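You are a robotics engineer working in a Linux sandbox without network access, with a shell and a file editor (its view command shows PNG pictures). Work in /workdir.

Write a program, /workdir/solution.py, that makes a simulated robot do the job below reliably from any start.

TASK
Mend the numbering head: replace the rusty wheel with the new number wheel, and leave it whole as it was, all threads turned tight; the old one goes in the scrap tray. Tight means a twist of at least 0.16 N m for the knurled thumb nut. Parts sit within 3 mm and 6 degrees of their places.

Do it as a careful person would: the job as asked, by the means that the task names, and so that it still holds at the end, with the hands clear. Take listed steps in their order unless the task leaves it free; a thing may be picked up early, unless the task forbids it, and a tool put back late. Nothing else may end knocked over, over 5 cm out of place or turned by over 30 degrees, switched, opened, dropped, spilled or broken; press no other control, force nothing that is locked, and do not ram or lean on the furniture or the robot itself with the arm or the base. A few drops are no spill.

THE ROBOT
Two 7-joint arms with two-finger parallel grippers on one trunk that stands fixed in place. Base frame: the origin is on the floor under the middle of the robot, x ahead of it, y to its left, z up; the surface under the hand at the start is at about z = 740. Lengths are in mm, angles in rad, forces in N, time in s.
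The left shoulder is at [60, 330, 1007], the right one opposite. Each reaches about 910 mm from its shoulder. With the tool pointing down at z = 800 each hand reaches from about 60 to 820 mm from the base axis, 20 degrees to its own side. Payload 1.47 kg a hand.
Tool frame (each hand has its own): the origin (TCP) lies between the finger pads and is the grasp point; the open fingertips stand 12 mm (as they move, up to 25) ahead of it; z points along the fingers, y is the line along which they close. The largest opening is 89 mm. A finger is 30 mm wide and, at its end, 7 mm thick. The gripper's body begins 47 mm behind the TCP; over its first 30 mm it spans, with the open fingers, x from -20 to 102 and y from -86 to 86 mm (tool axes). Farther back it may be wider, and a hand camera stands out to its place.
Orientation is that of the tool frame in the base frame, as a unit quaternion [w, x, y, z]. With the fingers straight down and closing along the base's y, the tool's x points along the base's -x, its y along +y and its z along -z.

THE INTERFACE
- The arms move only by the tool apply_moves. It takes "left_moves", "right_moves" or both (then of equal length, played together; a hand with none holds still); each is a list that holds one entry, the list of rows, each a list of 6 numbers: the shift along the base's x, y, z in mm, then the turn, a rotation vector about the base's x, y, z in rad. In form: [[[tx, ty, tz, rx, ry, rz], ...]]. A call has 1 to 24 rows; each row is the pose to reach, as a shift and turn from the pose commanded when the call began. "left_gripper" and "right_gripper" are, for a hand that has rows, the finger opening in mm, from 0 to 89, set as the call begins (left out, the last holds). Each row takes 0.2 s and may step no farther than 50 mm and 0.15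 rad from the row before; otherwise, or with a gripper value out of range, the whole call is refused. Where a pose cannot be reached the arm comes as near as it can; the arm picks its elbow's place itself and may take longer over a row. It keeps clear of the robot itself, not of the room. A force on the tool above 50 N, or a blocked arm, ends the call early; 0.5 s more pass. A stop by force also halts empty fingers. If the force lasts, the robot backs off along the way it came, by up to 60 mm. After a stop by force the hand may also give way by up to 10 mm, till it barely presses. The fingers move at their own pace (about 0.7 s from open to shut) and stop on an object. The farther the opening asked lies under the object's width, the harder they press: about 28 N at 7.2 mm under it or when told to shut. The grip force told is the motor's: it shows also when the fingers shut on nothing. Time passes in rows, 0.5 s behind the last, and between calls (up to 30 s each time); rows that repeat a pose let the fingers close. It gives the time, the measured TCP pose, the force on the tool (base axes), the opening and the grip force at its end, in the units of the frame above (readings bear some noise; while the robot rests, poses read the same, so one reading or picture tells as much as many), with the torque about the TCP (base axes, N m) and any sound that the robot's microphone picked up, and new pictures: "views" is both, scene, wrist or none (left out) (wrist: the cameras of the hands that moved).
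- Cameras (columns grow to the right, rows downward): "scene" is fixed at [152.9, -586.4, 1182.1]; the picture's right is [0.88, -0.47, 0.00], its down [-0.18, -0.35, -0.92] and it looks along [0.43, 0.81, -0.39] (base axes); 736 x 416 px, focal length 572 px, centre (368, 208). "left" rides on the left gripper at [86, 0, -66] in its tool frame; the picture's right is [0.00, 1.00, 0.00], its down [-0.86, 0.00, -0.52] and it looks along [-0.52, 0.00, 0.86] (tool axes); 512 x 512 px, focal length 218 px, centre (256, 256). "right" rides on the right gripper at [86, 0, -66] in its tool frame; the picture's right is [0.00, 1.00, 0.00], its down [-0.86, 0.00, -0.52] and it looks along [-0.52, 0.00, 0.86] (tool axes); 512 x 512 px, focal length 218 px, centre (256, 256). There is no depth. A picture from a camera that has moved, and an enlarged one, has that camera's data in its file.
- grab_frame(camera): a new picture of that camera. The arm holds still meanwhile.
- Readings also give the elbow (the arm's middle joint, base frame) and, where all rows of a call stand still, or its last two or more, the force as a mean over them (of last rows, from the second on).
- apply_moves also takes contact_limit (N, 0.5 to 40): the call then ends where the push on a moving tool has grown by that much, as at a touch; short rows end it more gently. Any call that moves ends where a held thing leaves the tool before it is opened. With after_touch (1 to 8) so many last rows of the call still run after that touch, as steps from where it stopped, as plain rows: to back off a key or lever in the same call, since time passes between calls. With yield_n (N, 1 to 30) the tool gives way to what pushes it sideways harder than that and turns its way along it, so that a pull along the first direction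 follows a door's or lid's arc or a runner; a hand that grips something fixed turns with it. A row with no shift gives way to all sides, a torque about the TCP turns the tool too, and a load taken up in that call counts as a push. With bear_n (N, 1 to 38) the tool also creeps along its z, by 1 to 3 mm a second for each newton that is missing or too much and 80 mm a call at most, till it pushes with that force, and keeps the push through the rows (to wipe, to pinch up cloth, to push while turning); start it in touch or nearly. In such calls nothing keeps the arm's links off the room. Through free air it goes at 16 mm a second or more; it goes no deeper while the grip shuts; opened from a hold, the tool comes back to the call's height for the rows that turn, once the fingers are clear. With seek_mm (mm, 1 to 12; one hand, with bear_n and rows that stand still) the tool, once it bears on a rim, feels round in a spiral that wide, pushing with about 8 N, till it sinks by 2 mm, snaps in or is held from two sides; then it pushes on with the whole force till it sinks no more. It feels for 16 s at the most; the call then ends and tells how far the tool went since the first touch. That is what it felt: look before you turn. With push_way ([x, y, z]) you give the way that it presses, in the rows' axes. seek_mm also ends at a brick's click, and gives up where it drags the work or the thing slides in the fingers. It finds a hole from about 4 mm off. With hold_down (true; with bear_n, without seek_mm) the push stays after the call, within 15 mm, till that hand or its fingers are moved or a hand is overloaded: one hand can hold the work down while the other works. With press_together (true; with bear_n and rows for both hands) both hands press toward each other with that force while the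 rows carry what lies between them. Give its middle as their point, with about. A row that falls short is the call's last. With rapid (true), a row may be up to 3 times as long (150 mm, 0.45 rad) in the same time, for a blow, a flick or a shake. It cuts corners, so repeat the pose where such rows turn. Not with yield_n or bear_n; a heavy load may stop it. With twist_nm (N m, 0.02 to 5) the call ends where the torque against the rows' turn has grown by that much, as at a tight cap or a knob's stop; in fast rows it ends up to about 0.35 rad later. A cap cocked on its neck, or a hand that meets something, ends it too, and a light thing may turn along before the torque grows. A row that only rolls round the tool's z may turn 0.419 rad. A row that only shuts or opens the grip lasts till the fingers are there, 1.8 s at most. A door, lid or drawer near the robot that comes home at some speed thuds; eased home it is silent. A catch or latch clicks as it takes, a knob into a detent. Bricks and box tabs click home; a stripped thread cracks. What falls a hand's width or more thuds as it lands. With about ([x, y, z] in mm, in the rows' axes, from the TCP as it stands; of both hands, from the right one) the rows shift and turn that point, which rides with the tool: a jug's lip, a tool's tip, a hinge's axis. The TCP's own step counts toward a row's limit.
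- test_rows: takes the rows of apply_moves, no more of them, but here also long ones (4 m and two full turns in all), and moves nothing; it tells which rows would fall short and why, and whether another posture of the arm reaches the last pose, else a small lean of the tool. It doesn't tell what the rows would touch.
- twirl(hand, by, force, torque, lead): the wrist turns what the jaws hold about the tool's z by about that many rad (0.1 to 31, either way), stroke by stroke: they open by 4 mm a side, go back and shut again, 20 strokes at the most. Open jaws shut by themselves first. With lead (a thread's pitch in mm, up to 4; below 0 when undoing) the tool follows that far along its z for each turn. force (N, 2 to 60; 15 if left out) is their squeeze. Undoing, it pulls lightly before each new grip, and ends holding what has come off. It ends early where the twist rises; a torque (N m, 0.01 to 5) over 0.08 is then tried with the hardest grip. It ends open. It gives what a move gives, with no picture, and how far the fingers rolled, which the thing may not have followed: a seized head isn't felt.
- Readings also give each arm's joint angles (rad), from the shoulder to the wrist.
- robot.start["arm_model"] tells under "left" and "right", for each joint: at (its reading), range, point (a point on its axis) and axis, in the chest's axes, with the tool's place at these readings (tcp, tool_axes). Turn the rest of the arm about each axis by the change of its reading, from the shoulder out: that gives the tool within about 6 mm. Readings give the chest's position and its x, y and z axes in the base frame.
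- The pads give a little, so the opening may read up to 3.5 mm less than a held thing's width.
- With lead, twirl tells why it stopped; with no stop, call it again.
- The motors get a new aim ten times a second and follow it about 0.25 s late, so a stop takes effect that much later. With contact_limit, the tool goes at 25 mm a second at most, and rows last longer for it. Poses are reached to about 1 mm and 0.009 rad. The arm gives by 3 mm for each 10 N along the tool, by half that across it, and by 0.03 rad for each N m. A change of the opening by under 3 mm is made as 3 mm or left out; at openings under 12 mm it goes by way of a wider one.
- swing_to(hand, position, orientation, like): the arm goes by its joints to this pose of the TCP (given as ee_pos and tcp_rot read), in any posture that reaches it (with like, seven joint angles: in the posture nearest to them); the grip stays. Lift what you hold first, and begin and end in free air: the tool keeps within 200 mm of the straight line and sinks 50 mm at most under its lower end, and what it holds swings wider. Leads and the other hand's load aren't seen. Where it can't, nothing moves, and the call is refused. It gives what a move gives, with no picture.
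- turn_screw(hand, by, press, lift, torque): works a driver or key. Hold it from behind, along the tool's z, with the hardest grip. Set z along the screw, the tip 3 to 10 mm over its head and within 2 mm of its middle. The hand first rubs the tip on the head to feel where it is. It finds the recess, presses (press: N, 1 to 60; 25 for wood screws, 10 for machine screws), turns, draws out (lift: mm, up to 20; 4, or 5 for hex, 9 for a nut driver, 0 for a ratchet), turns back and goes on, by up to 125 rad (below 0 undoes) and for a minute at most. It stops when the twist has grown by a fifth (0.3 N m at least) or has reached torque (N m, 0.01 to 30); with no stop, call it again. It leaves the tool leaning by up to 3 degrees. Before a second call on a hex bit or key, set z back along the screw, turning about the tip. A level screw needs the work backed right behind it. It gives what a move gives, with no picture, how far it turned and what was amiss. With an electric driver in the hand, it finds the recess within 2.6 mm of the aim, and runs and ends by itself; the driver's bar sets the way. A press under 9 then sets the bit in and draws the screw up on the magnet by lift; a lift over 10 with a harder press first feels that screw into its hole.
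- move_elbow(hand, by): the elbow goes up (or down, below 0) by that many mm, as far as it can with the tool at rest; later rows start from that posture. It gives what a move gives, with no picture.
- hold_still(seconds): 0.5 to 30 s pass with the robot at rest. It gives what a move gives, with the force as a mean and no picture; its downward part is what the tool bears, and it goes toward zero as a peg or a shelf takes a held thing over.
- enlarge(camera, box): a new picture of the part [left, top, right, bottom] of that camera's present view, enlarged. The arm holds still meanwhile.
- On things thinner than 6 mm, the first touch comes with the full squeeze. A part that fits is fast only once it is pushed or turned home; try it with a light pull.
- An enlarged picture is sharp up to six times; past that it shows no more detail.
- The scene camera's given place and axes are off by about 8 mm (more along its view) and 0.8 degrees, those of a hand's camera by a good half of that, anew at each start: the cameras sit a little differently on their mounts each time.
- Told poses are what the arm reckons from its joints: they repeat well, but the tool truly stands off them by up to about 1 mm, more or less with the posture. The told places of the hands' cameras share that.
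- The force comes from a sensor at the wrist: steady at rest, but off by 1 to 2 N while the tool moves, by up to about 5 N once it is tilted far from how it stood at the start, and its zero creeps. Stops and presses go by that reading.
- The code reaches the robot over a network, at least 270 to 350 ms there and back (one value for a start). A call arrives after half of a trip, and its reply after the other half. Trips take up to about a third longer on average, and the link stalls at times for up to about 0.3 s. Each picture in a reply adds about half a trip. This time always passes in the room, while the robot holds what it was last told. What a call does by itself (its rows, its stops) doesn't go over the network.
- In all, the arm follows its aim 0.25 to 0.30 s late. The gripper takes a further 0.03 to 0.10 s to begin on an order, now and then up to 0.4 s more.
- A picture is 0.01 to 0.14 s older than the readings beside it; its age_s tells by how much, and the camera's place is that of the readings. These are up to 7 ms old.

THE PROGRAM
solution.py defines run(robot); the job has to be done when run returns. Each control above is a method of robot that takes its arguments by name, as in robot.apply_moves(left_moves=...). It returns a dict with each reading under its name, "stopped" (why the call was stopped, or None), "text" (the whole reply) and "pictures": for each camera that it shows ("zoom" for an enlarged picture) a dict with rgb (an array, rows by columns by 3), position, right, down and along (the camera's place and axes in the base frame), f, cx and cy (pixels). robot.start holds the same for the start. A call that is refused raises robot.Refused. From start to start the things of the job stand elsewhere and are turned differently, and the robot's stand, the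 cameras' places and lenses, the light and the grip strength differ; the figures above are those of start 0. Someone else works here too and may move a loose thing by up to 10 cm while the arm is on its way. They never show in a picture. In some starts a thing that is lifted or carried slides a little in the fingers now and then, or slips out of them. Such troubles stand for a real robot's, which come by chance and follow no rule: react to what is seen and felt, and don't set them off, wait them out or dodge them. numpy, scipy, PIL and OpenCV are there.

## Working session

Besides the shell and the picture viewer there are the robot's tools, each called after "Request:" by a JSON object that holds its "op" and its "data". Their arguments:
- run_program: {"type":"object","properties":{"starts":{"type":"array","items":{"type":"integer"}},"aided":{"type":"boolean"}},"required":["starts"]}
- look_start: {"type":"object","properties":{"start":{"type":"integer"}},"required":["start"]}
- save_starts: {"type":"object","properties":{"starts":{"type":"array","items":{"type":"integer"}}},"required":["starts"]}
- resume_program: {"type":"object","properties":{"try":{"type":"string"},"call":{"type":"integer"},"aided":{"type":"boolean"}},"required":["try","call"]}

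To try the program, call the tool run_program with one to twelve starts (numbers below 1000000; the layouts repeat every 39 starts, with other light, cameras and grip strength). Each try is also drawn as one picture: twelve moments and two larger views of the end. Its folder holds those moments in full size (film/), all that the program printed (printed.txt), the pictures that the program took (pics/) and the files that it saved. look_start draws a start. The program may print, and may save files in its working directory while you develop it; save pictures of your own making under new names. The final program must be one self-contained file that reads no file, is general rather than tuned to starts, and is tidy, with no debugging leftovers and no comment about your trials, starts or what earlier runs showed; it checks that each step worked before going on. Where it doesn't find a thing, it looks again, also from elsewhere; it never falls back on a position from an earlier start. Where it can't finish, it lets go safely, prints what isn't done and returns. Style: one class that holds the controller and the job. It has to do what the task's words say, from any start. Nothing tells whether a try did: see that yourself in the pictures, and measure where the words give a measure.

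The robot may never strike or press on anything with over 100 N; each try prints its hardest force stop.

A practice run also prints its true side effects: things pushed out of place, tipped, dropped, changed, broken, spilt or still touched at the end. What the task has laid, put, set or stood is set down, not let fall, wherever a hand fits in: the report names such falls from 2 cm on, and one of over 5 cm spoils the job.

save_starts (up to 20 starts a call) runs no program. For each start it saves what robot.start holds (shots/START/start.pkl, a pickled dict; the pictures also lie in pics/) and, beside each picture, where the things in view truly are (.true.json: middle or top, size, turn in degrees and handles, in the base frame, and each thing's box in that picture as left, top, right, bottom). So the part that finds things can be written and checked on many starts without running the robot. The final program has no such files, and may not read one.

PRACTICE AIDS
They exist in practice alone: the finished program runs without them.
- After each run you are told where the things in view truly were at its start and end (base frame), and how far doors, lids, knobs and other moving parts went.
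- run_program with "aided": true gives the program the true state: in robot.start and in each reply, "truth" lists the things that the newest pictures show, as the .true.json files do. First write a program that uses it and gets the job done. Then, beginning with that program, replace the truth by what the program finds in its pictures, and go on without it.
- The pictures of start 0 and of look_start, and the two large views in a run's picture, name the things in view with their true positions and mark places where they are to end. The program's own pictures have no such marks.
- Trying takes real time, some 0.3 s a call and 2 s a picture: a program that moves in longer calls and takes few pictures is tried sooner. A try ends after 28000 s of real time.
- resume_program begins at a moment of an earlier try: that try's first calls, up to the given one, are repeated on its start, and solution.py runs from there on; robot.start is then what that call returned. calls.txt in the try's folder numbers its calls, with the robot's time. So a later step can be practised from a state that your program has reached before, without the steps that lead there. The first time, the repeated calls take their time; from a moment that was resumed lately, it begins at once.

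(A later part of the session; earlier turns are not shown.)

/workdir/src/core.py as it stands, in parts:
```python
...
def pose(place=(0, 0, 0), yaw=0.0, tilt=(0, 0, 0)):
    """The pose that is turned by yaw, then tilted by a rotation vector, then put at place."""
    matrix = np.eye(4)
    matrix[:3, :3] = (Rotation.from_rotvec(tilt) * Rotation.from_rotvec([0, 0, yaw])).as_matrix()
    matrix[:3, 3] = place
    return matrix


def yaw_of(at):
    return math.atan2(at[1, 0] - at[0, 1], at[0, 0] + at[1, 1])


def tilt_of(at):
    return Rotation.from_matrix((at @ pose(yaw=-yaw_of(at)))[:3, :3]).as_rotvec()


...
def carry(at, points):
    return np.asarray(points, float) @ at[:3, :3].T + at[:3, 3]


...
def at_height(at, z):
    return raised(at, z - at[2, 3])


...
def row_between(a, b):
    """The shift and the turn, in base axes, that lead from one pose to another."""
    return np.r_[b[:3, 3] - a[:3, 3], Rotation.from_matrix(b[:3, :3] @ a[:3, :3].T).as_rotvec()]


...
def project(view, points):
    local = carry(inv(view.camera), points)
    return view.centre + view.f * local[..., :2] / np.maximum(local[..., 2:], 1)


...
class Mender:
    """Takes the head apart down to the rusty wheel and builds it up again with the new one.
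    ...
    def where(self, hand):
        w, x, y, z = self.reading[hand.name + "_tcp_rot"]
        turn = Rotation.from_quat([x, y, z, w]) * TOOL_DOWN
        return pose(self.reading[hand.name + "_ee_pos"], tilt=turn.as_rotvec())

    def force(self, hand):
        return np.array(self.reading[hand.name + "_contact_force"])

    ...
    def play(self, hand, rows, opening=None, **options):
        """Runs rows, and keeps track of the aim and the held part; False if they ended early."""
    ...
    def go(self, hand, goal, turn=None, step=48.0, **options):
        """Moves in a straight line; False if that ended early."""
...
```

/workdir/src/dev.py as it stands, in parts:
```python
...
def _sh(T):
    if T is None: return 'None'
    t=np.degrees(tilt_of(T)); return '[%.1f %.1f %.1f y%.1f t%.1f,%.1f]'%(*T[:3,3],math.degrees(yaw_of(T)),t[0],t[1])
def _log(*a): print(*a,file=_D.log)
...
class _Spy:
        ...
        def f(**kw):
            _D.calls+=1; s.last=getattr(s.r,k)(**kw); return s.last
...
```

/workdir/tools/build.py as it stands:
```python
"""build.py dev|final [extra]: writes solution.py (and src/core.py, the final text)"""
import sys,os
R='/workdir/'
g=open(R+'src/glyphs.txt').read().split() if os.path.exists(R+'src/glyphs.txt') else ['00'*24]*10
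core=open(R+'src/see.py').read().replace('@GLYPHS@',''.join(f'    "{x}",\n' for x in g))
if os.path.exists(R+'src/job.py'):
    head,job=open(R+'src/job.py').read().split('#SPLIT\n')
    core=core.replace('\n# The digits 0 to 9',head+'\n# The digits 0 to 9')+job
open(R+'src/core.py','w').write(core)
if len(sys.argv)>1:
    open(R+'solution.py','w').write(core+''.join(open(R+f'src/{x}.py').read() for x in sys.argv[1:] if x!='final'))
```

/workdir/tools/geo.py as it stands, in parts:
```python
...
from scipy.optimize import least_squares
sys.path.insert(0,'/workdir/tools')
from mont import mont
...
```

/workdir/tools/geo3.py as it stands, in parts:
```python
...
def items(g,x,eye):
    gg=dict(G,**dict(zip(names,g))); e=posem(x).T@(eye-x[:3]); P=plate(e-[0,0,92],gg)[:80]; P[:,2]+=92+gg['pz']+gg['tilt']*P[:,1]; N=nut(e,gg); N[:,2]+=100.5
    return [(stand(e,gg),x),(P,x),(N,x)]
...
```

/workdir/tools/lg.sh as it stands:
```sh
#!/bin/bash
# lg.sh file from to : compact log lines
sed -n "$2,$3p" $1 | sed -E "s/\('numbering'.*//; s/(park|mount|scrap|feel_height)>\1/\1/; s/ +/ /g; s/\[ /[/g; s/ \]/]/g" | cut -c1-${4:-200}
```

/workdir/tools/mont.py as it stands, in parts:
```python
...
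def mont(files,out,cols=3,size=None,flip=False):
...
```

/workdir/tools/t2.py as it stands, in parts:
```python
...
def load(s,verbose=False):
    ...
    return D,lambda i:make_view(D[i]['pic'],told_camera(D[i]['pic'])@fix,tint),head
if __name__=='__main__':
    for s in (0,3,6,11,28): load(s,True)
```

```bash
cd /workdir && tools/lg.sh runs/009_start11/log.txt 300 460 230
```

```text
 FIT p57 PLATE q0.86 n14 [584.3 272.4 741.7 y73.2 t-0.8,0.4]
226 427s l pick_up>cross [588.9 287.0 905.3 y73.2 t0.0,-0.0] aim[-0.3 -0.2 -0.2] F[0.9 0.7 -0.1] M0.0 o50.8 j-1.80 
227 432s l pick_up>lower [588.7 286.7 785.5 y73.2 t0.0,-0.0] aim[-0.1 0. 0.1] F[0.7 0.6 -0.2] M0.01 o50.8 j-1.82 
228 LOOK p58 l pick_up>look_at ('end plate', [589.0, 287.0, 744.0], -16.0, 0)
 FIT p58 PLATE q1.00 n2 [584.3 272.5 739.9 y73.2 t0.2,-0.0]
229 434s l pick_up [588.7 286.8 785.8 y73.2 t0.0,-0.0] aim[-0.1 0. -0.2] F[0.8 0.8 -0.4] M0.0 o50.8 j-1.82 
230 436s l pick_up>grip>lower [588.6 286.8 765.1 y73.2 t0.0,-0.0] aim[0. 0. 0.5] F[0.8 0.6 -0.2] M0.0 o50.8 j-1.83 
231 437s l pick_up>grip>wait [588.6 286.7 765.4 y73.2 t0.0,-0.0] aim[0. 0.1 0.1] F[0.9 0.8 -0.1] M0.0 o36.0 j-1.83 
232 440s l pick_up>rise [588.6 286.7 905.0 y73.2 t0.0,-0.0] aim[0. 0.1 0.1] F[0.6 0.6 -1.4] M-0.01 o36.0 j-1.80 
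233 LOOK p59 l mount>see_held>look_at ('end plate', [589.0, 287.0, 884.0], -17.0, 0)
 FIT p59 PLATE q0.85 n14 [585.1 272.9 879.5 y72.7 t0.4,-0.4]
234 442s l mount>cross [611.7 433.6 905.1 y90.6 t-0.3,0.2] aim[0.1 -0.2 0.] F[1. 0.4 -1.4] M0.0 o36.0 j-1.81 
235 LOOK p60 l mount>see_head 
 FIT p60 STAND q0.92 n7 [612.5 419.0 739.4 y90.2 t0.0,0.0]
236 LOOK p61 l mount>see_held>look_at ('end plate', [611.0, 434.0, 884.0], 1.0, 0)
 FIT p61 PLATE q0.88 n14 [611.9 418.9 879.1 y90.3 t0.2,0.3]
237 444s l mount [612.7 433.4 883.9 y90.6 t-0.5,-0.3] aim[-0.5 0.3 -0.7] F[0.6 0.9 -1.] M0.0 o36.0 j-1.81 
238 446s l mount>slide_on [612.5 434.0 865.6 y90.6 t-0.6,-0.2] aim[-0.3 -0.3 0.1] F[0.4 0.7 -0.3] M0.01 o36.0 j-1.82 CONTACT
239 451s l mount>slide_on>jiggle [612.6 434.1 865.6 y90.6 t-0.6,-0.2] aim[-0.4 -0.4 -2.] F[-2.7 0.1 6.5] M0.05 o36.0 j-1.82 
240 452s l mount>slide_on [612.5 434.2 865.5 y90.6 t-0.6,-0.3] aim[-0.3 -0.5 -0.1] F[0.2 0.9 0.2] M0.0 o36.0 j-1.82 CONTACT
241 456s l mount>slide_on>jiggle [612.5 434.3 865.5 y90.6 t-0.7,-0.4] aim[-0.3 -0.6 -1.8] F[-1.7 1.4 6.] M-0.01 o36.0 j-1.82 
242 458s l mount>slide_on [612.5 434.2 865.5 y90.6 t-0.6,-0.3] aim[-0.3 -0.5 -0.1] F[0.4 0.9 0.2] M-0.01 o36.0 j-1.82 CONTACT
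243 462s l mount>slide_on>jiggle [612.5 434.3 865.5 y90.6 t-0.7,-0.4] aim[-0.3 -0.6 -1.8] F[-1.5 1.2 6.] M-0.02 o36.0 j-1.82 
244 463s l mount>slide_on [612.4 434.3 865.5 y90.6 t-0.9,-0.4] aim[-0.2 -0.6 -0.1] F[0.5 0.8 0.3] M-0.01 o36.0 j-1.82 CONTACT
245 467s l mount>slide_on>jiggle [612.6 434.1 865.6 y90.6 t-0.5,-0.2] aim[-0.4 -0.4 -1.8] F[-2. 1.3 5.9] M-0.02 o36.0 j-1.81 
246 469s l mount>slide_on [612.6 434.2 865.6 y90.6 t-0.4,-0.1] aim[-0.4 -0.5 -0.1] F[0.2 0.5 0.2] M0.0 o36.0 j-1.81 CONTACT
247 473s l mount>slide_on>jiggle [612.6 434.2 865.6 y90.6 t-0.5,-0.2] aim[-0.4 -0.5 -1.8] F[-1.8 1.2 5.9] M-0.03 o36.0 j-1.81 
248 474s l mount>slide_on>draw_off [612.3 433.2 878.4 y90.6 t-0.4,-0.1] aim[-0.1 0.3 2.1] F[0.9 0.9 -1.7] M0.0 o36.0 j-1.80 
249 476s l mount>slide_on>draw_off>rise [612.0 434.2 902.4 y90.6 t-0.4,-0.1] aim[0.1 -0.6 2.1] F[0.9 1. -1.3] M0.0 o36.0 j-1.80 
== SETBACK the end plate doesn't go down the shaft
== TAKE end plate real 1052
250 LOOK p62 l mount>see_held>look_at ('end plate', [612.0, 435.0, 881.0], 1.0, 1)
 FIT p62 PLATE q0.87 n14 [612.5 419.5 877.0 y90.4 t-0.1,0.1]
251 477s l mount>cross [612.1 434.1 902.9 y90.6 t-0.4,-0.1] aim[-0.1 -0.4 1.8] F[0.6 0.8 -1.4] M-0.01 o36.0 j-1.80 
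252 LOOK p63 l mount>see_head 
 FIT p63 STAND q0.92 n7 [612.3 419.1 739.6 y90.2 t0.0,0.0]
253 LOOK p64 l mount>see_held>look_at ('end plate', [612.0, 435.0, 882.0], 1.0, 1)
 FIT p64 PLATE q0.86 n14 [612.4 419.5 877.4 y90.4 t-0.1,0.1]
254 480s l mount [613.0 433.5 882.1 y90.2 t-0.4,-0.2] aim[-0.9 0.1 0.5] F[0.8 0.9 -1.6] M0.0 o36.0 j-1.81 
255 482s l mount>slide_on [612.5 433.7 856.8 y90.2 t-0.4,-0.1] aim[-0.4 -0.1 -0.1] F[0.2 1. 0.3] M0.02 o36.0 j-1.81 CONTACT
256 484s l mount>let_go>wait [612.5 433.7 856.9 y90.2 t-0.4,-0.1] aim[-0.3 -0.1 -0.2] F[0.7 0.8 0.2] M0.0 o51.2 j-1.81 
257 485s l mount>see_on_shaft>cross>rise [612.3 433.4 904.6 y90.2 t-0.4,-0.1] aim[-0.1 0.1 0.4] F[0.8 0.8 -0.7] M0.0 o51.2 j-1.80 
258 487s l mount>see_on_shaft>cross [612.6 419.0 905.3 y90.3 t0.2,-0.2] aim[-0.3 0. -0.2] F[0.4 0.9 -0.1] M0.01 o56.4 j-1.77 
259 LOOK p65 l mount>see_on_shaft>see_head 
 FIT p65 STAND q1.00 n1 [612.2 419.0 739.6 y90.2 t0.1,0.0]
260 LOOK p66 l mount>see_on_shaft>look_at ('end plate', [613.0, 434.0, 836.0], 0.0, 1)
 FIT p66 PLATE q0.75 n42 [612.6 418.7 832.0 y89.9 t-0.7,-0.0]
== mount True
== TAKE thumb nut real 1072
261 490s l pick_up>cross [464.3 420.6 904.8 y77.4 t-0.1,-0.2] aim[0. -0. 0.3] F[1. 0.6 0.1] M0.0 o70.4 j-2.00 
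262 LOOK p67 l pick_up>search>sight
263 LOOK p68 l pick_up>search>sight>look_at ('knurled t', [464.0, 421.0, 748.0], 59.0, 0)
 FIT p68 NUT q1.00 n1 [463.9 420.4 739.8 y-0.0 t0.0,-0.0]
264 492s l pick_up>cross [464.1 421.0 905.9 y90.1 t-0.1,-0.2] aim[-0.1 -0.6 -0.7] F[0.8 0.9 -0.3] M0.0 o43.2 j-1.78 
265 498s l pick_up>lower [464.3 420.8 789.1 y90.0 t-0.1,-0.2] aim[-0.3 -0.4 -0.] F[0.9 0.7 0.1] M0.01 o43.2 j-1.83 
266 LOOK p69 l pick_up>look_at ('knurled t', [464.0, 421.0, 748.0], 59.0, 0)
 FIT p69 NUT q0.94 n7 [464.2 419.6 740.3 y0.0 t-0.1,-0.0]
267 500s l pick_up [464.0 419.8 789.5 y90.0 t-0.1,-0.2] aim[0.2 -0.2 -0.4] F[0.8 0.7 0.1] M0.01 o43.2 j-1.82 
268 501s l pick_up>grip>lower [464.0 419.9 768.9 y90.0 t-0.1,-0.2] aim[0.2 -0.3 0.2] F[0.9 0.9 0.1] M0.01 o43.2 j-1.84 
269 503s l pick_up>grip>wait [463.9 419.9 769.0 y90.0 t-0.1,-0.2] aim[0.2 -0.3 0.1] F[0.9 0.7 -0.2] M0.01 o28.8 j-1.84 
270 505s l pick_up>rise [463.6 419.4 905.2 y90.0 t-0.2,0.0] aim[0.5 0.2 -0.1] F[0.7 0.8 -0.8] M0.01 o28.8 j-1.77 
271 LOOK p70 l mount>see_held>look_at ('knurled t', [464.0, 420.0, 885.0], 59.0, 0)
 FIT p70 NUT q0.98 n2 [464.0 419.8 875.9 y180.0 t0.3,0.2]
272 511s l mount>cross [554.1 419.5 905.3 y-112.7 t-0.2,0.3] aim[-0.3 -0.1 -0.1] F[0.9 0.7 -0.6] M-0.01 o28.8 j0.97 
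273 514s l mount>cross [612.0 419.7 905.2 y-10.4 t-0.2,0.4] aim[0. -0.3 -0.1] F[0.8 0.8 -0.8] M0.0 o28.8 j2.70 
274 LOOK p71 l mount>see_head 
 FIT p71 STAND q0.76 n7 [612.3 419.3 739.6 y90.2 t0.1,0.0]
275 LOOK p72 l mount>see_held>look_at ('knurled t', [613.0, 419.0, 885.0], -45.0, 0)
 FIT p72 NUT q0.98 n2 [613.0 418.9 875.4 y79.6 t-0.4,-0.7]
276 517s l mount [611.6 420.0 886.7 y-10.6 t0.7,1.1] aim[0. -0.3 0.3] F[0.9 0.9 -0.6] M0.01 o28.8 j2.70 
277 518s l mount>start_thread [611.9 419.1 877.7 y-10.6 t0.6,1.1] aim[-0.3 0.6 -0.] F[1.2 0.6 0.1] M-0.02 o28.8 j2.70 CONTACT
278 524s l mount>start_thread [612.9 419.4 876.8 y-170.5 t-0.0,-1.0] aim[0.2 -0.6 -1.3] F[-3.2 1. 4.3] M0.02 o28.8 j0.02 
279 529s l mount>start_thread [611.9 418.8 876.2 y29.1 t-0.3,1.0] aim[-0.5 0.4 -1.1] F[-1.1 0.6 3.7] M0.03 o28.8 j-2.64 
280 530s l mount>start_thread>is_loose [611.9 418.8 876.2 y29.0 t-0.3,1.0] aim[-0.4 0.2 1.9] F[1.7 0.8 -2.2] M0.03 o28.8 j-2.64 
281 531s l mount>start_thread>is_loose [611.9 418.8 876.2 y29.0 t-0.3,1.0] aim[-0.3 0.1 -0.6] F[-0.3 0.8 1.6] M0.02 o28.8 j-2.64 
282 535s l mount>screw_down>wind_back>roll [611.9 419.2 875.7 y-10.4 t-0.4,1.1] aim[-0.3 -0.2 -0.1] F[1. 1.1 -0.1] M0.0 o38.8 j2.66 
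283 536s l mount>screw_down>wind_back [612.6 419.3 875.2 y-10.6 t-0.1,0.4] aim[-0.3 -0.2 0.1] F[0.7 1.1 -0.4] M-0.01 o38.8 j2.66 
284 538s l mount>screw_down>wait [612.4 419.1 875.0 y-10.6 t-0.1,0.4] aim[-0.1 0. 0.3] F[0.6 0.4 0.] M0.0 o28.8 j2.66 
285 543s l mount>screw_down>roll [612.2 419.2 873.6 y28.7 t-0.1,0.1] aim[0.1 -0.1 0.5] F[0.7 1. -0.2] M0.0 o28.8 j-2.65 
286 548s l mount>screw_down>wind_back>roll [612.1 418.8 873.9 y-10.3 t-0.3,0.0] aim[0.2 0.3 0.2] F[0.8 1.1 0.1] M-0.01 o39.6 j2.66 
287 549s l mount>screw_down>wait [612.4 419.1 873.5 y-10.4 t-0.3,0.0] aim[-0.1 -0.1 0.5] F[0.9 0.9 -0.1] M0.0 o28.0 j2.66 
288 554s l mount>screw_down>roll [612.6 419.2 872.5 y28.6 t-0.1,-0.0] aim[-0.3 -0.2 0.4] F[0.8 1.1 -0.3] M0.0 o28.0 j-2.65 
289 558s l mount>screw_down>wind_back>roll [612.8 419.0 872.5 y-10.4 t-0.1,-0.2] aim[-0.5 0. 0.3] F[1.3 1.1 -0.1] M-0.01 o39.2 j2.66 
290 560s l mount>screw_down>wait [612.3 419.1 872.1 y-10.6 t-0.0,-0.2] aim[-0. -0.1 0.7] F[1.1 1.2 0.1] M-0.02 o28.8 j2.66 
291 566s l mount>screw_down>roll [612.1 419.3 871.3 y28.6 t-0.0,0.1] aim[0.2 -0.3 0.3] F[0.5 1.2 -0.2] M-0.01 o28.8 j-2.64 
292 570s l mount>screw_down>wind_back>roll [612.9 419.2 871.4 y-10.4 t-0.1,-0.1] aim[-0.6 -0.2 0.2] F[0.8 0.7 -0.4] M0.0 o39.6 j2.66 
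293 571s l mount>screw_down>wait [612.1 419.2 871.4 y-10.6 t-0.1,-0.1] aim[0.2 -0.2 0.2] F[0.9 1.6 -0.2] M0.0 o28.8 j2.66 
294 576s l mount>screw_down>roll [612.1 419.1 870.1 y28.4 t-0.0,0.1] aim[0.2 -0.1 0.4] F[0.4 0.8 -0.2] M0.01 o28.8 j-2.64 
295 580s l mount>screw_down>wind_back>roll [612.6 419.0 870.3 y-10.2 t-0.2,0.0] aim[-0.3 0. 0.1] F[0.9 0.8 -0.2] M0.0 o39.6 j2.66 
296 582s l mount>screw_down>wait [612.1 419.2 870.0 y-10.4 t-0.2,0.0] aim[0.1 -0.2 0.4] F[1. 0.8 -0.2] M-0.01 o28.4 j2.66 
297 584s l mount>screw_down>roll [612.3 419.3 869.7 y-100.1 t-0.1,0.2] aim[-0.1 -0.3 0.4] F[1.1 0.4 -0.5] M0.02 o28.4 j1.18 
298 590s l mount>screw_down>roll [612.4 419.1 869.4 y-179.2 t-0.0,0.0] aim[-0.2 -0.1 0.4] F[0.7 0.8 -0.4] M0.02 o28.4 j-0.14 
299 596s l mount>screw_down>roll [612.2 419.0 869.2 y101.7 t0.0,0.0] aim[0. 0. 0.3] F[0.5 0.8 -0.1] M0.02 o28.4 j-1.45 
300 601s l mount>screw_down>roll [612.1 419.0 868.9 y28.8 t0.0,-0.0] aim[0.1 0. 0.3] F[0.8 0.6 -0.2] M0.0 o28.4 j-2.63 
301 606s l mount>screw_down>wind_back>roll [612.6 419.0 869.4 y-10.4 t-0.1,-0.1] aim[-0.4 -0. -0.2] F[0.4 0.8 -0.3] M0.0 o39.2 j2.66 
302 607s l mount>screw_down>wait [612.4 419.1 869.2 y-10.6 t-0.1,-0.1] aim[-0.2 -0.1 0.] F[0.9 1.6 -0.3] M0.01 o28.4 j2.66 
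303 613s l mount>screw_down>roll [612.3 419.0 868.9 y-89.4 t-0.1,0.1] aim[-0.1 -0. 0.1] F[0.7 0.4 -0.5] M0.02 o28.4 j1.35 
304 618s l mount>screw_down>roll [612.0 419.1 868.5 y-168.6 t-0.0,0.1] aim[0.2 -0.1 0.2] F[0.7 0.7 -0.7] M0.01 o28.4 j0.04 
305 624s l mount>screw_down>roll [612.1 419.3 868.3 y133.5 t0.0,0.1] aim[-0.1 -0.2 0.1] F[0.5 1.4 -0.3] M-0.13 o28.4 j-0.92 in row 19 (left hand): the torque grew by the amount asked; the commanded pose is now the measured one
306 625s l mount>screw_down>tighten>roll [612.1 419.4 868.2 y179.9 t-0.1,0.1] aim[-0.1 -0.2 0.2] F[0.5 1. -0.5] M0.0 o39.6 j-0.15 
307 627s l mount>screw_down>tighten>wait [612.1 419.3 868.2 y179.5 t-0.1,0.1] aim[-0.1 -0.1 0.2] F[0.6 0.9 -0.5] M0.0 o39.6 j-0.16 
308 628s l mount>screw_down>tighten>wait [612.1 419.2 868.3 y179.5 t-0.1,0.1] aim[-0.1 -0. 0.1] F[0.5 0.4 -0.4] M0.01 o28.8 j-0.16 
309 630s l mount>screw_down>tighten [612.1 419.2 868.3 y177.7 t-0.1,0.1] aim[-0.1 -0. 0.1] F[0.6 0.5 -0.5] M0.11 o28.8 j-0.19 
310 632s l mount>screw_down>tighten [612.1 419.2 868.3 y175.8 t-0.1,0.1] aim[-0.1 -0.1 0.1] F[0.6 0.5 -0.4] M0.11 o28.8 j-0.22 
311 634s l mount>screw_down>tighten [612.1 419.2 868.3 y173.9 t-0.1,0.1] aim[-0.1 -0.1 0.1] F[0.5 0.5 -0.4] M0.14 o28.8 j-0.26 
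312 635s l mount>screw_down>tighten [612.1 419.2 868.3 y172.1 t-0.1,0.1] aim[-0.1 -0.1 0.1] F[0.5 0.6 -0.5] M0.16 o28.8 j-0.28 
313 637s l mount>screw_down>tighten [612.2 419.2 868.2 y169.8 t-0.1,0.1] aim[-0.2 -0.1 0.2] F[0.7 0.8 -0.5] M0.15 o28.8 j-0.32 
314 639s l mount>screw_down>tighten [612.2 419.1 868.2 y168.0 t-0.1,0.1] aim[-0.2 0. 0.2] F[0.7 1. -0.6] M0.12 o28.4 j-0.35 
315 640s l mount>screw_down>tighten [612.2 419.1 868.2 y165.9 t0.0,0.1] aim[-0.2 0. 0.2] F[0.9 0.9 -0.5] M0.07 o28.4 j-0.39 
316 642s l mount>screw_down>tighten [612.2 419.1 868.2 y164.0 t0.0,0.1] aim[-0.2 -0. 0.2] F[0.6 0.6 -0.1] M0.15 o28.4 j-0.42 
317 644s l mount>screw_down>tighten [612.2 419.1 868.2 y162.1 t0.0,0.1] aim[-0.2 -0. 0.2] F[0.8 0.7 -0.3] M0.19 o28.0 j-0.45 
318 646s l mount>screw_down>tighten [612.2 419.1 868.2 y159.9 t0.0,0.1] aim[-0.1 -0. 0.2] F[0.6 0.5 -0.5] M0.22 o28.0 j-0.48 
319 648s l mount>screw_down>tighten [612.2 419.1 868.2 y158.1 t0.0,0.1] aim[-0.1 -0. 0.2] F[0.7 0.7 -0.6] M0.24 o28.0 j-0.52 
320 649s l mount>screw_down>tighten [612.2 419.1 868.2 y156.1 t0.0,0.1] aim[-0.1 -0. 0.2] F[0.6 0.9 -0.6] M0.24 o28.0 j-0.55 
321 651s l mount>screw_down>tighten [612.2 419.1 868.2 y154.1 t0.0,0.1] aim[-0.1 -0. 0.2] F[0.7 0.7 -0.7] M0.28 o28.0 j-0.58 
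322 652s l mount>screw_down>tighten>let_go>wait [612.2 419.1 868.2 y153.7 t0.0,0.1] aim[-0.1 -0.1 0.2] F[0.6 0.8 -0.5] M0.0 o43.2 j-0.59 
323 654s l mount>see_on_shaft>cross>rise [612.3 419.0 904.6 y153.7 t0.0,0.1] aim[-0.2 0. 0.5] F[0.7 0.8 -0.5] M0.0 o43.2 j-0.59 
324 656s l mount>see_on_shaft>cross [612.0 419.6 905.3 y107.8 t0.1,-0.1] aim[0.3 -0.4 -0.2] F[0.8 1. -0.5] M0.0 o56.0 j-1.36 
325 LOOK p73 l mount>see_on_shaft>see_head 
 FIT p73 STAND q0.94 n1 [612.2 419.0 739.6 y90.2 t0.1,0.1]
326 LOOK p74 l mount>see_on_shaft>look_at ('knurled t', [612.0, 419.0, 849.0], -42.0, 0)
 FIT p74 NUT q0.97 n4 [612.5 418.4 841.1 y90.2 t0.0,0.1]
== mount True
327 660s l withdraw>rest>cross [329.7 430.1 1099.6 y50.9 t-0.0,-0.3] aim[0.3 -0.1 0.5] F[1.2 1.1 -0.8] M-0.01 o56.0 j-2.62 
real 1627
```

```bash
cd /workdir && grep -n "SETBACK" runs/009_start3/log.txt | head -2; grep -n "SETBACK" runs/009_start28/log.txt | head -4; n=$(grep -n "SETBACK" runs/009_start3/log.txt | head -1 | cut -d: -f1); tools/lg.sh runs/009_start3/log.txt $((n-12)) $((n+2)); for k in 1 3; do n=$(grep -n "SETBACK" runs/009_start28/log.txt | sed -n ${k}p | cut -d: -f1); tools/lg.sh runs/009_start28/log.txt $((n-12)) $((n+6)); done; grep -h "slide_on" runs/009_start{3,28}/log.txt | cut -c1-150
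```

```text
263:== SETBACK the end plate is no longer where it was seen
274:== SETBACK the end plate is no longer where it was seen
162:== SETBACK the rusty wheel is no longer where it was seen
274:== SETBACK the number wheel doesn't go down the shaft
305:== SETBACK the end plate is no longer where it was seen
316:== SETBACK the end plate is no longer where it was seen
 FIT p52 WHEEL q0.90 n189 [567.8 -134.9 820.2 y-33.5 t-0.3,-0.2]
 READ 0 [567.8 -134.9 820.2 y-33.5 t-0.3,-0.2]
== mount True
== TAKE end plate real 739
193 347s r pick_up>cross [494.3 -270.0 903.9 y-44.2 t0.4,-0.0] aim[0.6 -0.2 1.4] F[-0.5 0.4 0.2] M-0.01 o70.0 j-2.26 
194 LOOK p53 r pick_up>search>sight
195 LOOK p54 r pick_up>search>sight>look_at ('end plate', [494.0, -269.0, 744.0], -134.0, 0)
 FIT p54 PLATE q0.81 n14 [483.2 -259.3 739.8 y-44.1 t-0.2,0.2]
196 350s r pick_up>cross [493.7 -269.2 903.8 y-44.0 t0.3,0.0] aim[0.2 -0.5 1.5] F[0.2 0.4 0.] M-0.01 o50.8 j-2.26 
197 356s r pick_up>lower [493.7 -269.5 784.0 y-44.0 t0.4,0.1] aim[0.2 -0.3 1.8] F[-0.5 0.4 0.2] M-0.01 o50.8 j-2.05 
198 LOOK p55 r pick_up>look_at ('end plate', [494.0, -269.0, 744.0], -134.0, 0)
 FIT p55 PLATE q0.40 n14 None
== SETBACK the end plate is no longer where it was seen
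== TAKE end plate real 751
199 359s r pick_up>cross>rise [493.9 -269.6 903.9 y-44.0 t0.4,0.1] aim[0. -0.1 1.5] F[-0.1 0.2 -0.8] M-0.01 o50.8 j-2.26 
121 224s r scrap>park>park>set_down>rise [503.9 88.1 905.2 y10.2 t0.1,-0.1] aim[0.4 -0. 0.4] F[0.7 -0.1 -0.4] M0.0 o52.1 j-2.59 
== park True
== scrap False
== TAKE rusty wheel real 513
122 229s r pick_up>rest>cross [330.7 -429.4 1100.8 y-51.3 t0.0,0.1] aim[-0.6 -0.5 -0.1] F[0.5 -0.2 -0.1] M0.0 o52.1 j-2.24 
123 232s l pick_up>cross [505.3 89.4 906.0 y46.3 t0.1,0.3] aim[-0.4 -0.4 -0.2] F[0. 0.4 -0.5] M0.0 o69.9 j-1.83 
124 LOOK p25 l pick_up>search>sight
125 LOOK p26 l pick_up>search>sight>look_at ('rusty whe', [504.0, 89.0, 746.0], -98.0, 0)
 FIT p26 RUSTY q0.94 n3 [503.9 89.1 740.4 y-7.7 t-0.2,-0.1]
126 235s l pick_up>cross [504.0 88.5 905.3 y46.3 t0.2,0.3] aim[-0.1 0.5 0.4] F[0.1 0.5 -0.1] M0.01 o54.7 j-1.83 
127 241s l pick_up>lower [503.5 88.9 785.9 y46.3 t0.2,0.3] aim[0.4 0.2 0.3] F[0.3 0.2 -0.3] M0.01 o54.7 j-1.81 
128 LOOK p27 l pick_up>look_at
== SETBACK the rusty wheel is no longer where it was seen
== TAKE rusty wheel real 526
129 244s l pick_up>cross>rise [503.6 89.5 905.6 y46.3 t0.1,0.2] aim[0.3 -0.4 0.1] F[0.6 0.2 -0.5] M0.0 o54.7 j-1.82 
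130 245s l pick_up>cross [503.8 89.4 905.5 y46.3 t0.1,0.0] aim[0.1 -0.3 0.2] F[0.3 0.1 -0.4] M0.0 o69.9 j-1.82 
131 LOOK p28 l pick_up>search>sight
132 LOOK p29 l pick_up>search>sight>look_at ('rusty whe', [593.0, 84.0, 746.0], -96.0, 0)
 FIT p29 RUSTY q0.96 n3 [592.5 84.4 740.5 y-5.8 t-0.1,0.1]
 FIT p57 WHEEL q0.93 n189 [698.3 -47.8 820.8 y8.9 t-0.1,-0.2]
 READ 0 [698.3 -47.8 820.8 y-27.1 t-0.1,-0.2]
== mount True
== TAKE end plate real 808
221 410s r pick_up>cross [563.2 -90.3 903.9 y-24.4 t-0.0,-0.0] aim[-0. 0.4 1.6] F[0.5 -0.1 -0.1] M-0.01 o69.9 j-2.29 
222 LOOK p58 r pick_up>search>sight
223 LOOK p59 r pick_up>search>sight>look_at ('end plate', [560.0, -90.0, 744.0], -114.0, 0)
 FIT p59 PLATE q0.88 n14 [547.9 -83.4 739.1 y-24.1 t0.4,-1.2]
224 414s r pick_up>cross [561.6 -90.1 904.0 y-24.4 t0.1,-0.1] aim[-0. 0.5 1.5] F[0.6 -0.2 -0.2] M-0.01 o50.7 j-2.29 
225 420s r pick_up>lower [561.7 -90.1 784.8 y-24.0 t-0.0,-0.0] aim[-0.1 0.5 1.3] F[0.3 -0.4 0.] M-0.02 o50.7 j-2.32 
226 LOOK p60 r pick_up>look_at ('end plate', [560.0, -90.0, 744.0], -114.0, 0)
 FIT p60 PLATE q0.42 n14 None
== SETBACK the end plate is no longer where it was seen
== TAKE end plate real 821
227 422s r pick_up>cross>rise [561.0 -90.1 904.1 y-23.9 t-0.0,-0.0] aim[0.5 0.4 1.4] F[0.4 -0.1 -0.3] M-0.02 o50.7 j-2.30 
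228 423s r pick_up>cross [562.2 -90.0 905.0 y-23.9 t-0.0,-0.0] aim[-0.5 0.4 0.6] F[0.5 -0.2 -0.2] M-0.01 o69.9 j-2.30 
229 LOOK p61 r pick_up>search>sight
230 LOOK p62 r pick_up>search>sight>look_at ('end plate', [560.0, -90.0, 744.0], -114.0, 0)
 FIT p62 PLATE q0.84 n14 [546.6 -83.3 742.3 y-24.1 t0.4,0.4]
154 275s r mount>mount>slide_on [568.8 -135.3 865.9 y-15.4 t0.5,0.1] aim[-0.2  0.3 -0.2] F[-0.2  0.3  0.7] M0.01 o40.4 j-2.26 CONTACT
155 279s r mount>mount>slide_on>jiggle [568.8 -135.2 865.9 y-15.4 t0.4,0.1] aim[-0.2  0.2 -1.7] F[-2.7 -0.8  5.7] M0.0 o40.4 j-2.26 
156 281s r mount>mount>slide_on [568.7 -135.3 864.7 y-15.4 t0.5,0.1] aim[-0.1  0.3  0.2] F[-0.2  0.4 -0.6] M0.0 o40.4 j-2.26 CONTACT
157 285s r mount>mount>slide_on>jiggle [568.5 -135.3 833.1 y-15.4 t0.3,-0.2] aim[ 0.1  0.3 -2.3] F[-3.9 -1.2  7.6] M0.01 o40.4 j-2.22 
158 286s r mount>mount>slide_on [568.5 -135.2 833.1 y-15.4 t0.2,-0.1] aim[ 0.3  0.2 -3.8] F[-5.2 -1.8  9.8] M0.0 o40.4 j-2.22 
179 317s r mount>mount>slide_on [567.3 -134.2 865.6 y-15.5 t-0.0,-0.0] aim[-0.  -0.6 -0.1] F[0.2 0.4 0.3] M0.0 o40.4 j-2.26 CONTACT
180 321s r mount>mount>slide_on>jiggle [567.3 -134.2 865.6 y-15.5 t-0.0,-0.1] aim[-0.  -0.6 -2.2] F[-3.2 -1.   7.4] M0.0 o40.4 j-2.26 
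181 322s r mount>mount>slide_on [567.4 -134.2 865.5 y-15.5 t-0.0,-0.0] aim[-0.1 -0.6  0.1] F[ 0.6  0.2 -0.4] M0.01 o40.4 j-2.26 CONTACT
182 326s r mount>mount>slide_on>jiggle [567.6 -134.3 865.5 y-15.5 t0.1,-0.2] aim[-0.3 -0.5 -2.1] F[-1.1 -0.7  6.9] M0.0 o40.4 j-2.26 
183 328s r mount>mount>slide_on [567.5 -134.2 865.5 y-15.5 t-0.0,-0.0] aim[-0.2 -0.6 -0.1] F[-0.4  0.5  0.5] M0.0 o40.4 j-2.26 CONTACT
184 332s r mount>mount>slide_on>jiggle [567.7 -134.3 865.4 y-15.5 t0.1,-0.2] aim[-0.4 -0.5 -2. ] F[-1.6 -0.5  6.7] M-0.01 o40.4 j-2.26 
185 333s r mount>mount>slide_on [567.7 -134.6 864.7 y-15.5 t0.0,0.1] aim[-0.4 -0.2  0.3] F[-0.4  0.  -1.1] M0.0 o40.4 j-2.26 CONTACT
186 337s r mount>mount>slide_on>jiggle [567.7 -134.6 845.0 y-15.5 t-0.0,-0.1] aim[-0.4 -0.2 -2.4] F[-3.5 -2.   7.9] M0.0 o40.4 j-2.24 
187 338s r mount>mount>slide_on [567.7 -134.6 845.0 y-15.5 t-0.0,-0.1] aim[-0.1 -0.  -2.9] F[-3.5 -1.8  7.8] M0.0 o40.4 j-2.24 
175 328s r mount>mount>slide_on [698.2 -48.2 866.6 y-9.1 t0.2,0.1] aim[-0.2 -0.2  0. ] F[0.5 0.  0. ] M0.0 o40.5 j-2.62 CONTACT
176 333s r mount>mount>slide_on>jiggle [698.1 -47.9 833.8 y-9.1 t0.2,-0.0] aim[-0.1 -0.5 -1.9] F[-1.7 -1.1  6.4] M-0.01 o40.5 j-2.62 
177 334s r mount>mount>slide_on [698.5 -47.7 833.7 y-9.1 t0.2,-0.0] aim[-0.2 -0.4 -3.4] F[-2.4 -1.5  8.9] M-0.01 o40.5 j-2.62 
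198 365s r mount>mount>slide_on [698.1 -47.1 865.7 y-9.1 t0.1,-0.1] aim[-0.2  0.4 -0. ] F[ 0.5 -0.4  0.1] M-0.01 o40.5 j-2.60 CONTACT
199 370s r mount>mount>slide_on>jiggle [698.2 -47.0 865.6 y-9.2 t0.1,0.1] aim[-0.3  0.3 -2.2] F[-3.3 -1.9  7.4] M-0.01 o40.5 j-2.60 
200 371s r mount>mount>slide_on [698.1 -47.0 865.6 y-9.2 t0.1,-0.0] aim[-0.2  0.3 -0.2] F[ 0.4 -0.4  0.6] M-0.01 o40.5 j-2.60 CONTACT
201 375s r mount>mount>slide_on>jiggle [698.1 -47.0 865.6 y-9.2 t0.2,-0.1] aim[-0.2  0.3 -2.2] F[-3.2 -1.9  7.3] M-0.02 o40.5 j-2.60 
202 376s r mount>mount>slide_on [698.1 -46.9 865.6 y-9.2 t0.1,-0.0] aim[-0.2  0.2 -0.1] F[ 0.3 -0.1  0.3] M-0.01 o40.5 j-2.60 CONTACT
203 380s r mount>mount>slide_on>jiggle [698.1 -46.9 865.6 y-9.2 t0.2,-0.1] aim[-0.2  0.2 -2.2] F[-3.3 -1.8  7.3] M-0.02 o40.5 j-2.60 
204 382s r mount>mount>slide_on [698.1 -47.0 865.6 y-9.2 t0.1,-0.0] aim[-0.2  0.3 -0. ] F[ 0.3 -0.2  0.1] M-0.01 o40.5 j-2.60 CONTACT
205 386s r mount>mount>slide_on>jiggle [698.1 -46.9 865.6 y-9.2 t0.1,-0.2] aim[-0.2  0.2 -1.9] F[-2.9 -1.8  6.3] M-0.01 o40.5 j-2.60 
206 387s r mount>mount>slide_on [698.0 -46.9 865.6 y-9.2 t0.1,-0.0] aim[-0.1  0.2 -0.1] F[ 0.2 -0.3  0.3] M-0.01 o40.5 j-2.59 CONTACT
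207 391s r mount>mount>slide_on>jiggle [698.1 -46.9 865.6 y-9.2 t0.1,-0.2] aim[-0.2  0.2 -2.2] F[-3.5 -1.8  7.4] M-0.02 o40.5 j-2.59 
208 393s r mount>mount>slide_on>draw_off [698.1 -46.5 876.0 y-9.1 t0.1,0.3] aim[-0.1 -0.1  3. ] F[-0.2 -1.1 -0.1] M-0.02 o40.5 j-2.59 
209 394s r mount>mount>slide_on>draw_off>rise [697.6 -46.6 903.1 y-9.1 t0.2,0.4] aim[0.3 0.  2.1] F[ 0.5 -0.3 -1.5] M-0.01 o40.5 j-2.59 
215 401s r mount>mount>slide_on [698.0 -47.6 844.7 y-9.1 t0.1,-0.2] aim[-0. -0. -3.] F[-0.6 -0.7  5.4] M-0.01 o40.5 j-2.59 
```

```bash
cd /workdir && cat tools/t2.py | head -40; cat > tools/vw.py <<'E'
"""helpers for views.pkl"""
import sys,pickle,cv2,numpy as np,os
sys.path[:0]=['/workdir/src','/workdir/tools']
from core import *
import core
from mont import mont
np.set_printoptions(suppress=True,linewidth=200,precision=2)
def sh(T):
    if T is None: return 'None'
    t=np.degrees(tilt_of(T)); return '[%.1f %.1f %.1f y%.1f t%.1f,%.1f]'%(*T[:3,3],math.degrees(yaw_of(T)),t[0],t[1])
def raw(run): return pickle.load(open(f'/workdir/data/r/{run}/views.pkl','rb'))
def mk(d):
    rgb=cv2.imdecode(np.frombuffer(d['jpg'],np.uint8),1)[...,::-1].astype(np.float32)
    return Record(rgb=rgb,smooth=cv2.GaussianBlur(rgb,(0,0),1.0),**{k:v for k,v in d.items() if k!='jpg'})
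def views(run): return [mk(d) for d in raw(run)['views']]
def draw(v,items,gain=1.0):
    im=np.ascontiguousarray(np.clip(v.rgb*gain,0,255).astype(np.uint8))
    for kind,at,col in items:
        if at is None: continue
        e=kind.edges(carry(inv(at),v.camera[:3,3]))
        for p in project(v,carry(at,e[:,:3])):
            if abs(p).max()<5000: cv2.circle(im,(int(round(p[0])),int(round(p[1]))),1,col,-1)
    return im
def show(v,gain=1.0):
    return draw(v,[(getattr(core,f[0]),f[3] if f[3] is not None else f[1][0],(0,255,0) if f[3] is not None else (255,0,0)) for f in v.fits],gain)
if __name__=='__main__':
    ims=[]
    for a in sys.argv[2:]:
        run,ps=a.split(':'); R=raw(run)['views']
        for p in ps.split(','):
            im=show(mk(R[int(p)])); cv2.putText(im,f'{run}:{p}',(5,25),0,0.8,(255,255,0),2); ims.append(im)
    mont(ims,'/workdir/view/'+sys.argv[1]+'.png',min(len(ims),3 if len(ims)<7 else 4),440 if len(ims)<7 else 340)
E
cat > tools/keep.sh <<'E'
#!/bin/bash
# keep.sh 009 : copy logs and views of a try
for d in /workdir/runs/$1_start*; do s=${d##*start}; mkdir -p /workdir/data/r/$1_$s; cp $d/log.txt $d/views.pkl /workdir/data/r/$1_$s/ 2>/dev/null; done
E
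chmod +x tools/keep.sh; cat tools/mont.py; python3 tools/vw.py a1 009_3:55 009_28:60 009_11:58,11,17,20
```

```text
import sys,time,pickle
sys.path[:0]=['tools','src']
import core
from core import *
from mont import mont
np.set_printoptions(suppress=True,linewidth=200,precision=2)
Q=[]; _fit=core.fit
def fit2(*a):
    r=_fit(*a); Q.append(r[1]); return r
core.fit=fit2
def qs():
    o=f'n{len(Q)} best {max(Q+[0]):.2f} wrong {max([q for q in Q if q<max(Q)-.1]+[0]):.2f}'; Q.clear(); return o
def hp(e): q=e['quat']; return pose(e['pos'],tilt=(Rotation.from_quat([*q[1:],q[0]])*Rotation.from_quat([0,1,0,0])).as_rotvec())
def sh(T,ref=np.eye(4)):
    if T is None: return 'None'
    T=inv(ref)@T; return f'{T[:3,3]} y{math.degrees(yaw_of(T)):.1f} t{np.degrees(tilt_of(T))[:2].round(1)}'
def draw(v,items,sc=1):
    im=cv2.resize(v.rgb.astype(np.uint8),None,fx=sc,fy=sc,interpolation=cv2.INTER_CUBIC)
    for k,T in items:
        if T is None: continue
        E=k if isinstance(k,np.ndarray) else k.edges(carry(inv(T),v.camera[:3,3]))
        for u in project(v,carry(T,E[:,:3])): cv2.circle(im,tuple(((u+.5)*sc*8-4).astype(int)),6,(255,0,255),-1,cv2.LINE_AA,3)
    return im[::-1,::-1].copy()
def load(s,verbose=False):
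    D=pickle.load(open(f'data/008_start{s}.pkl','rb')); h=D[3]['hand']
    p=D[1 if h=='left' else 2]['pic']; v=make_view(p,told_camera(p),(0,0))
    r,b,l=tints(v,plane([480,v.camera[1,3]*.5,740],(120,250),8),2); tint=np.median(r[l>20]),np.median(b[l>20])
    t=[t for t in D[3]['truth'] if t['name']=='rusty wheel'][0]; H=pose([*t['centre'][:2],740],math.radians(t['yaw']+90)); shots=[]
    for i in (3,4,5,6):
        p=D[i]['pic']; v=make_view(p,told_camera(p),tint); T=recognise(v,HEAD,H,40,(10,10,.02,.1)); q=qs()
        if verbose: print(s,i,sh(T,H),q)
        if T is not None: shots.append((v.camera,T))
    C,T=shots[-1]; level=pose(tilt=C[:3,:3].T@-tilt_of(T)); A=[];B=[]
    for C,T in shots:
        top=carry(C@level@inv(C)@T,[0,0,NUT_TOP]); A.append(np.c_[-C[:3,:3],np.eye(3)[:,:2]]); B.append(top-[0,0,740+NUT_TOP])
    A=np.vstack(A);B=np.concatenate(B); x=np.linalg.lstsq(A,B)[0]; fix=pose(x[:3])@level; head=pose([*x[3:],740],yaw_of(T))
    if verbose: print('  cal',x[:3],sh(head,H),(A@x-B))
    return D,lambda i:make_view(D[i]['pic'],told_camera(D[i]['pic'])@fix,tint),head
if __name__=='__main__':
    for s in (0,3,6,11,28): load(s,True)
import sys
from PIL import Image
def mont(files,out,cols=3,size=None,flip=False):
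    ims=[Image.open(f).convert('RGB') if isinstance(f,str) else Image.fromarray(f) for f in files]
    if flip: ims=[i.rotate(180) for i in ims]
    if size: ims=[i.resize((int(i.width*size/i.height),size),Image.LANCZOS) for i in ims]
    w=max(i.width for i in ims);h=max(i.height for i in ims)
    rows=(len(ims)+cols-1)//cols
    M=Image.new('RGB',(w*min(cols,len(ims)),h*rows))
    for k,i in enumerate(ims): M.paste(i,(w*(k%cols),h*(k//cols)))
    M.save(out)
if __name__=='__main__':
    mont(sys.argv[4:],sys.argv[1],int(sys.argv[2]),int(sys.argv[3]) or None)
```

View /workdir/view/a1.png

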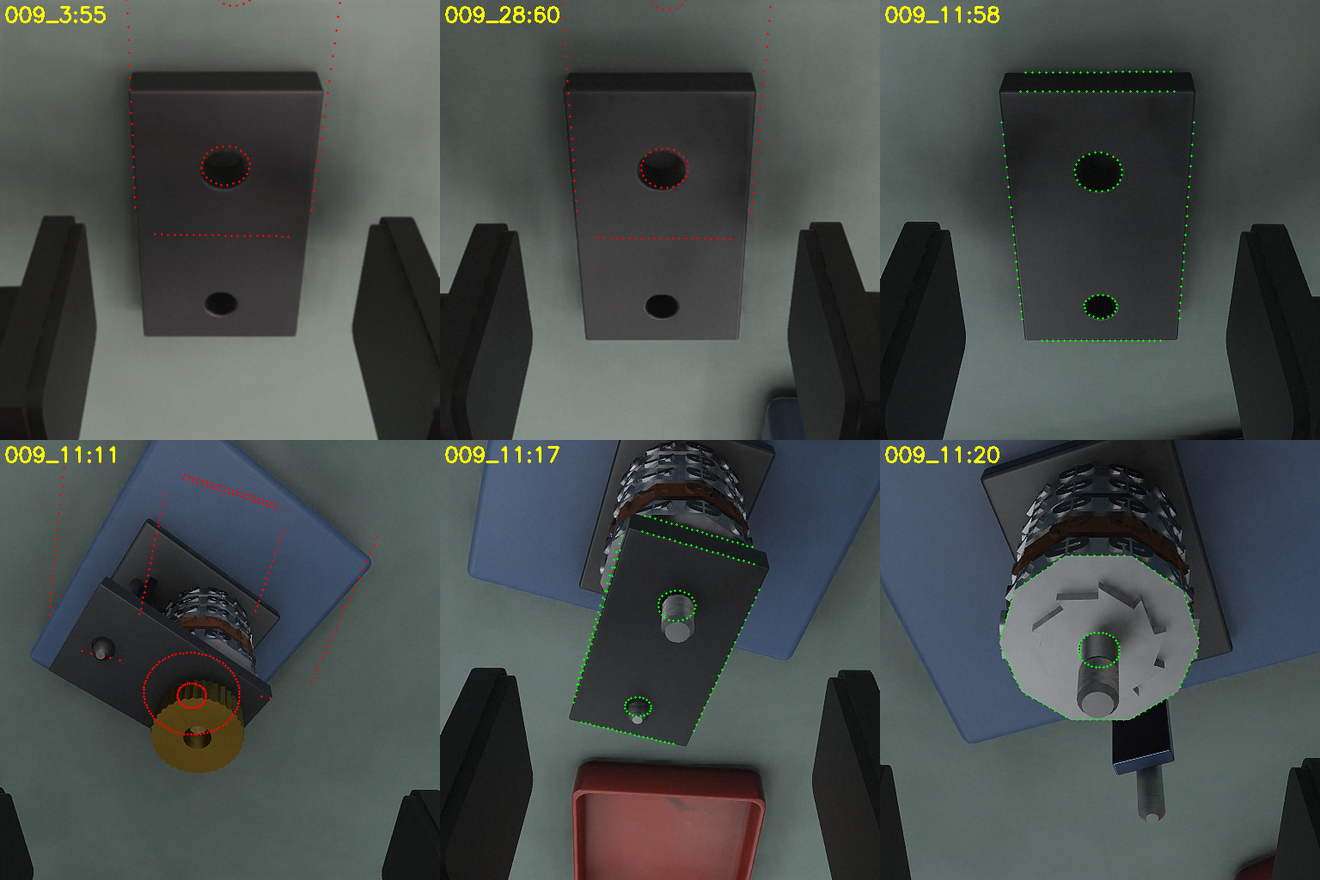

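```bash
cd /workdir && sed -n 150,156p runs/009_start11/calls.txt; cat > src/exp1.py <<'E'


def run(robot):
    m=Mender.__new__(Mender); m.robot=robot; m.reading=robot.start; m.table=740.1
    h=Record(name='left',side=1,trust=5,part=None); h.aim=m.where(h); m.hands=[h]
    np.set_printoptions(suppress=True,linewidth=250,precision=1)
    base=pose((612.3,419.0,882),math.radians(108.2)); seat=833.1
    def rel(): return (m.where(h)[:3,3]-[612.3,419.0,seat])
    def note(s): print(f"{m.reading['clock']:.0f}",s,rel(),'F',m.force(h),'y%.1f'%math.degrees(yaw_of(m.where(h))),(m.reading['stopped'] or '')[20:60] if 'seek' in s else '')
    m.go(h,base); m.go(h,at_height(base,869),contact_limit=7); note('down')
    if rel()[2]>40: m.play(h,np.zeros((4,6)),bear_n=8,seek_mm=3); note('seek'); m.go(h,at_height(base,869)); note('up')
    for d in ((1,0),(0,1)):
        for a in (1,2,3,0,-1,-2,-3,0):
            goal=pose((d[0]*a,d[1]*a,0))@at_height(base,869); m.robot=robot
            m.reading=robot.apply_moves(left_moves=[[row_between(h.aim,goal).tolist()]]); h.aim=goal; note(f'play {d} {a}')
    rng=np.random.default_rng(1)
    for k in range(12):
        ang=k*2.4; off=np.array([math.cos(ang),math.sin(ang),0])*1.0
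        m.go(h,pose(off)@at_height(base,871),step=25); m.go(h,at_height(h.aim,seat-3),contact_limit=7); note(f'trial {k}')
        if rel()[2]<3: continue
        if k%2==0:
            m.play(h,np.zeros((2,6)),bear_n=8,seek_mm=3); note('  seek')
        else:
            for j in range(4):
                e=-rel()[:2]; e/=norm(e)+1e-9
                m.play(h,[[*(e*a),0,0,0,0] for a in (0,0,1,2,3,3.5,2,0)],bear_n=4); note('  stroke')
                if rel()[2]<29: break
E
python3 tools/build.py exp1
```

```text
150 280.0 s apply_moves
151 280.4 s enlarge
152 280.9 s enlarge
153 283.3 s apply_moves
154 284.9 s apply_moves
155 289.0 s apply_moves
156 290.4 s apply_moves
```

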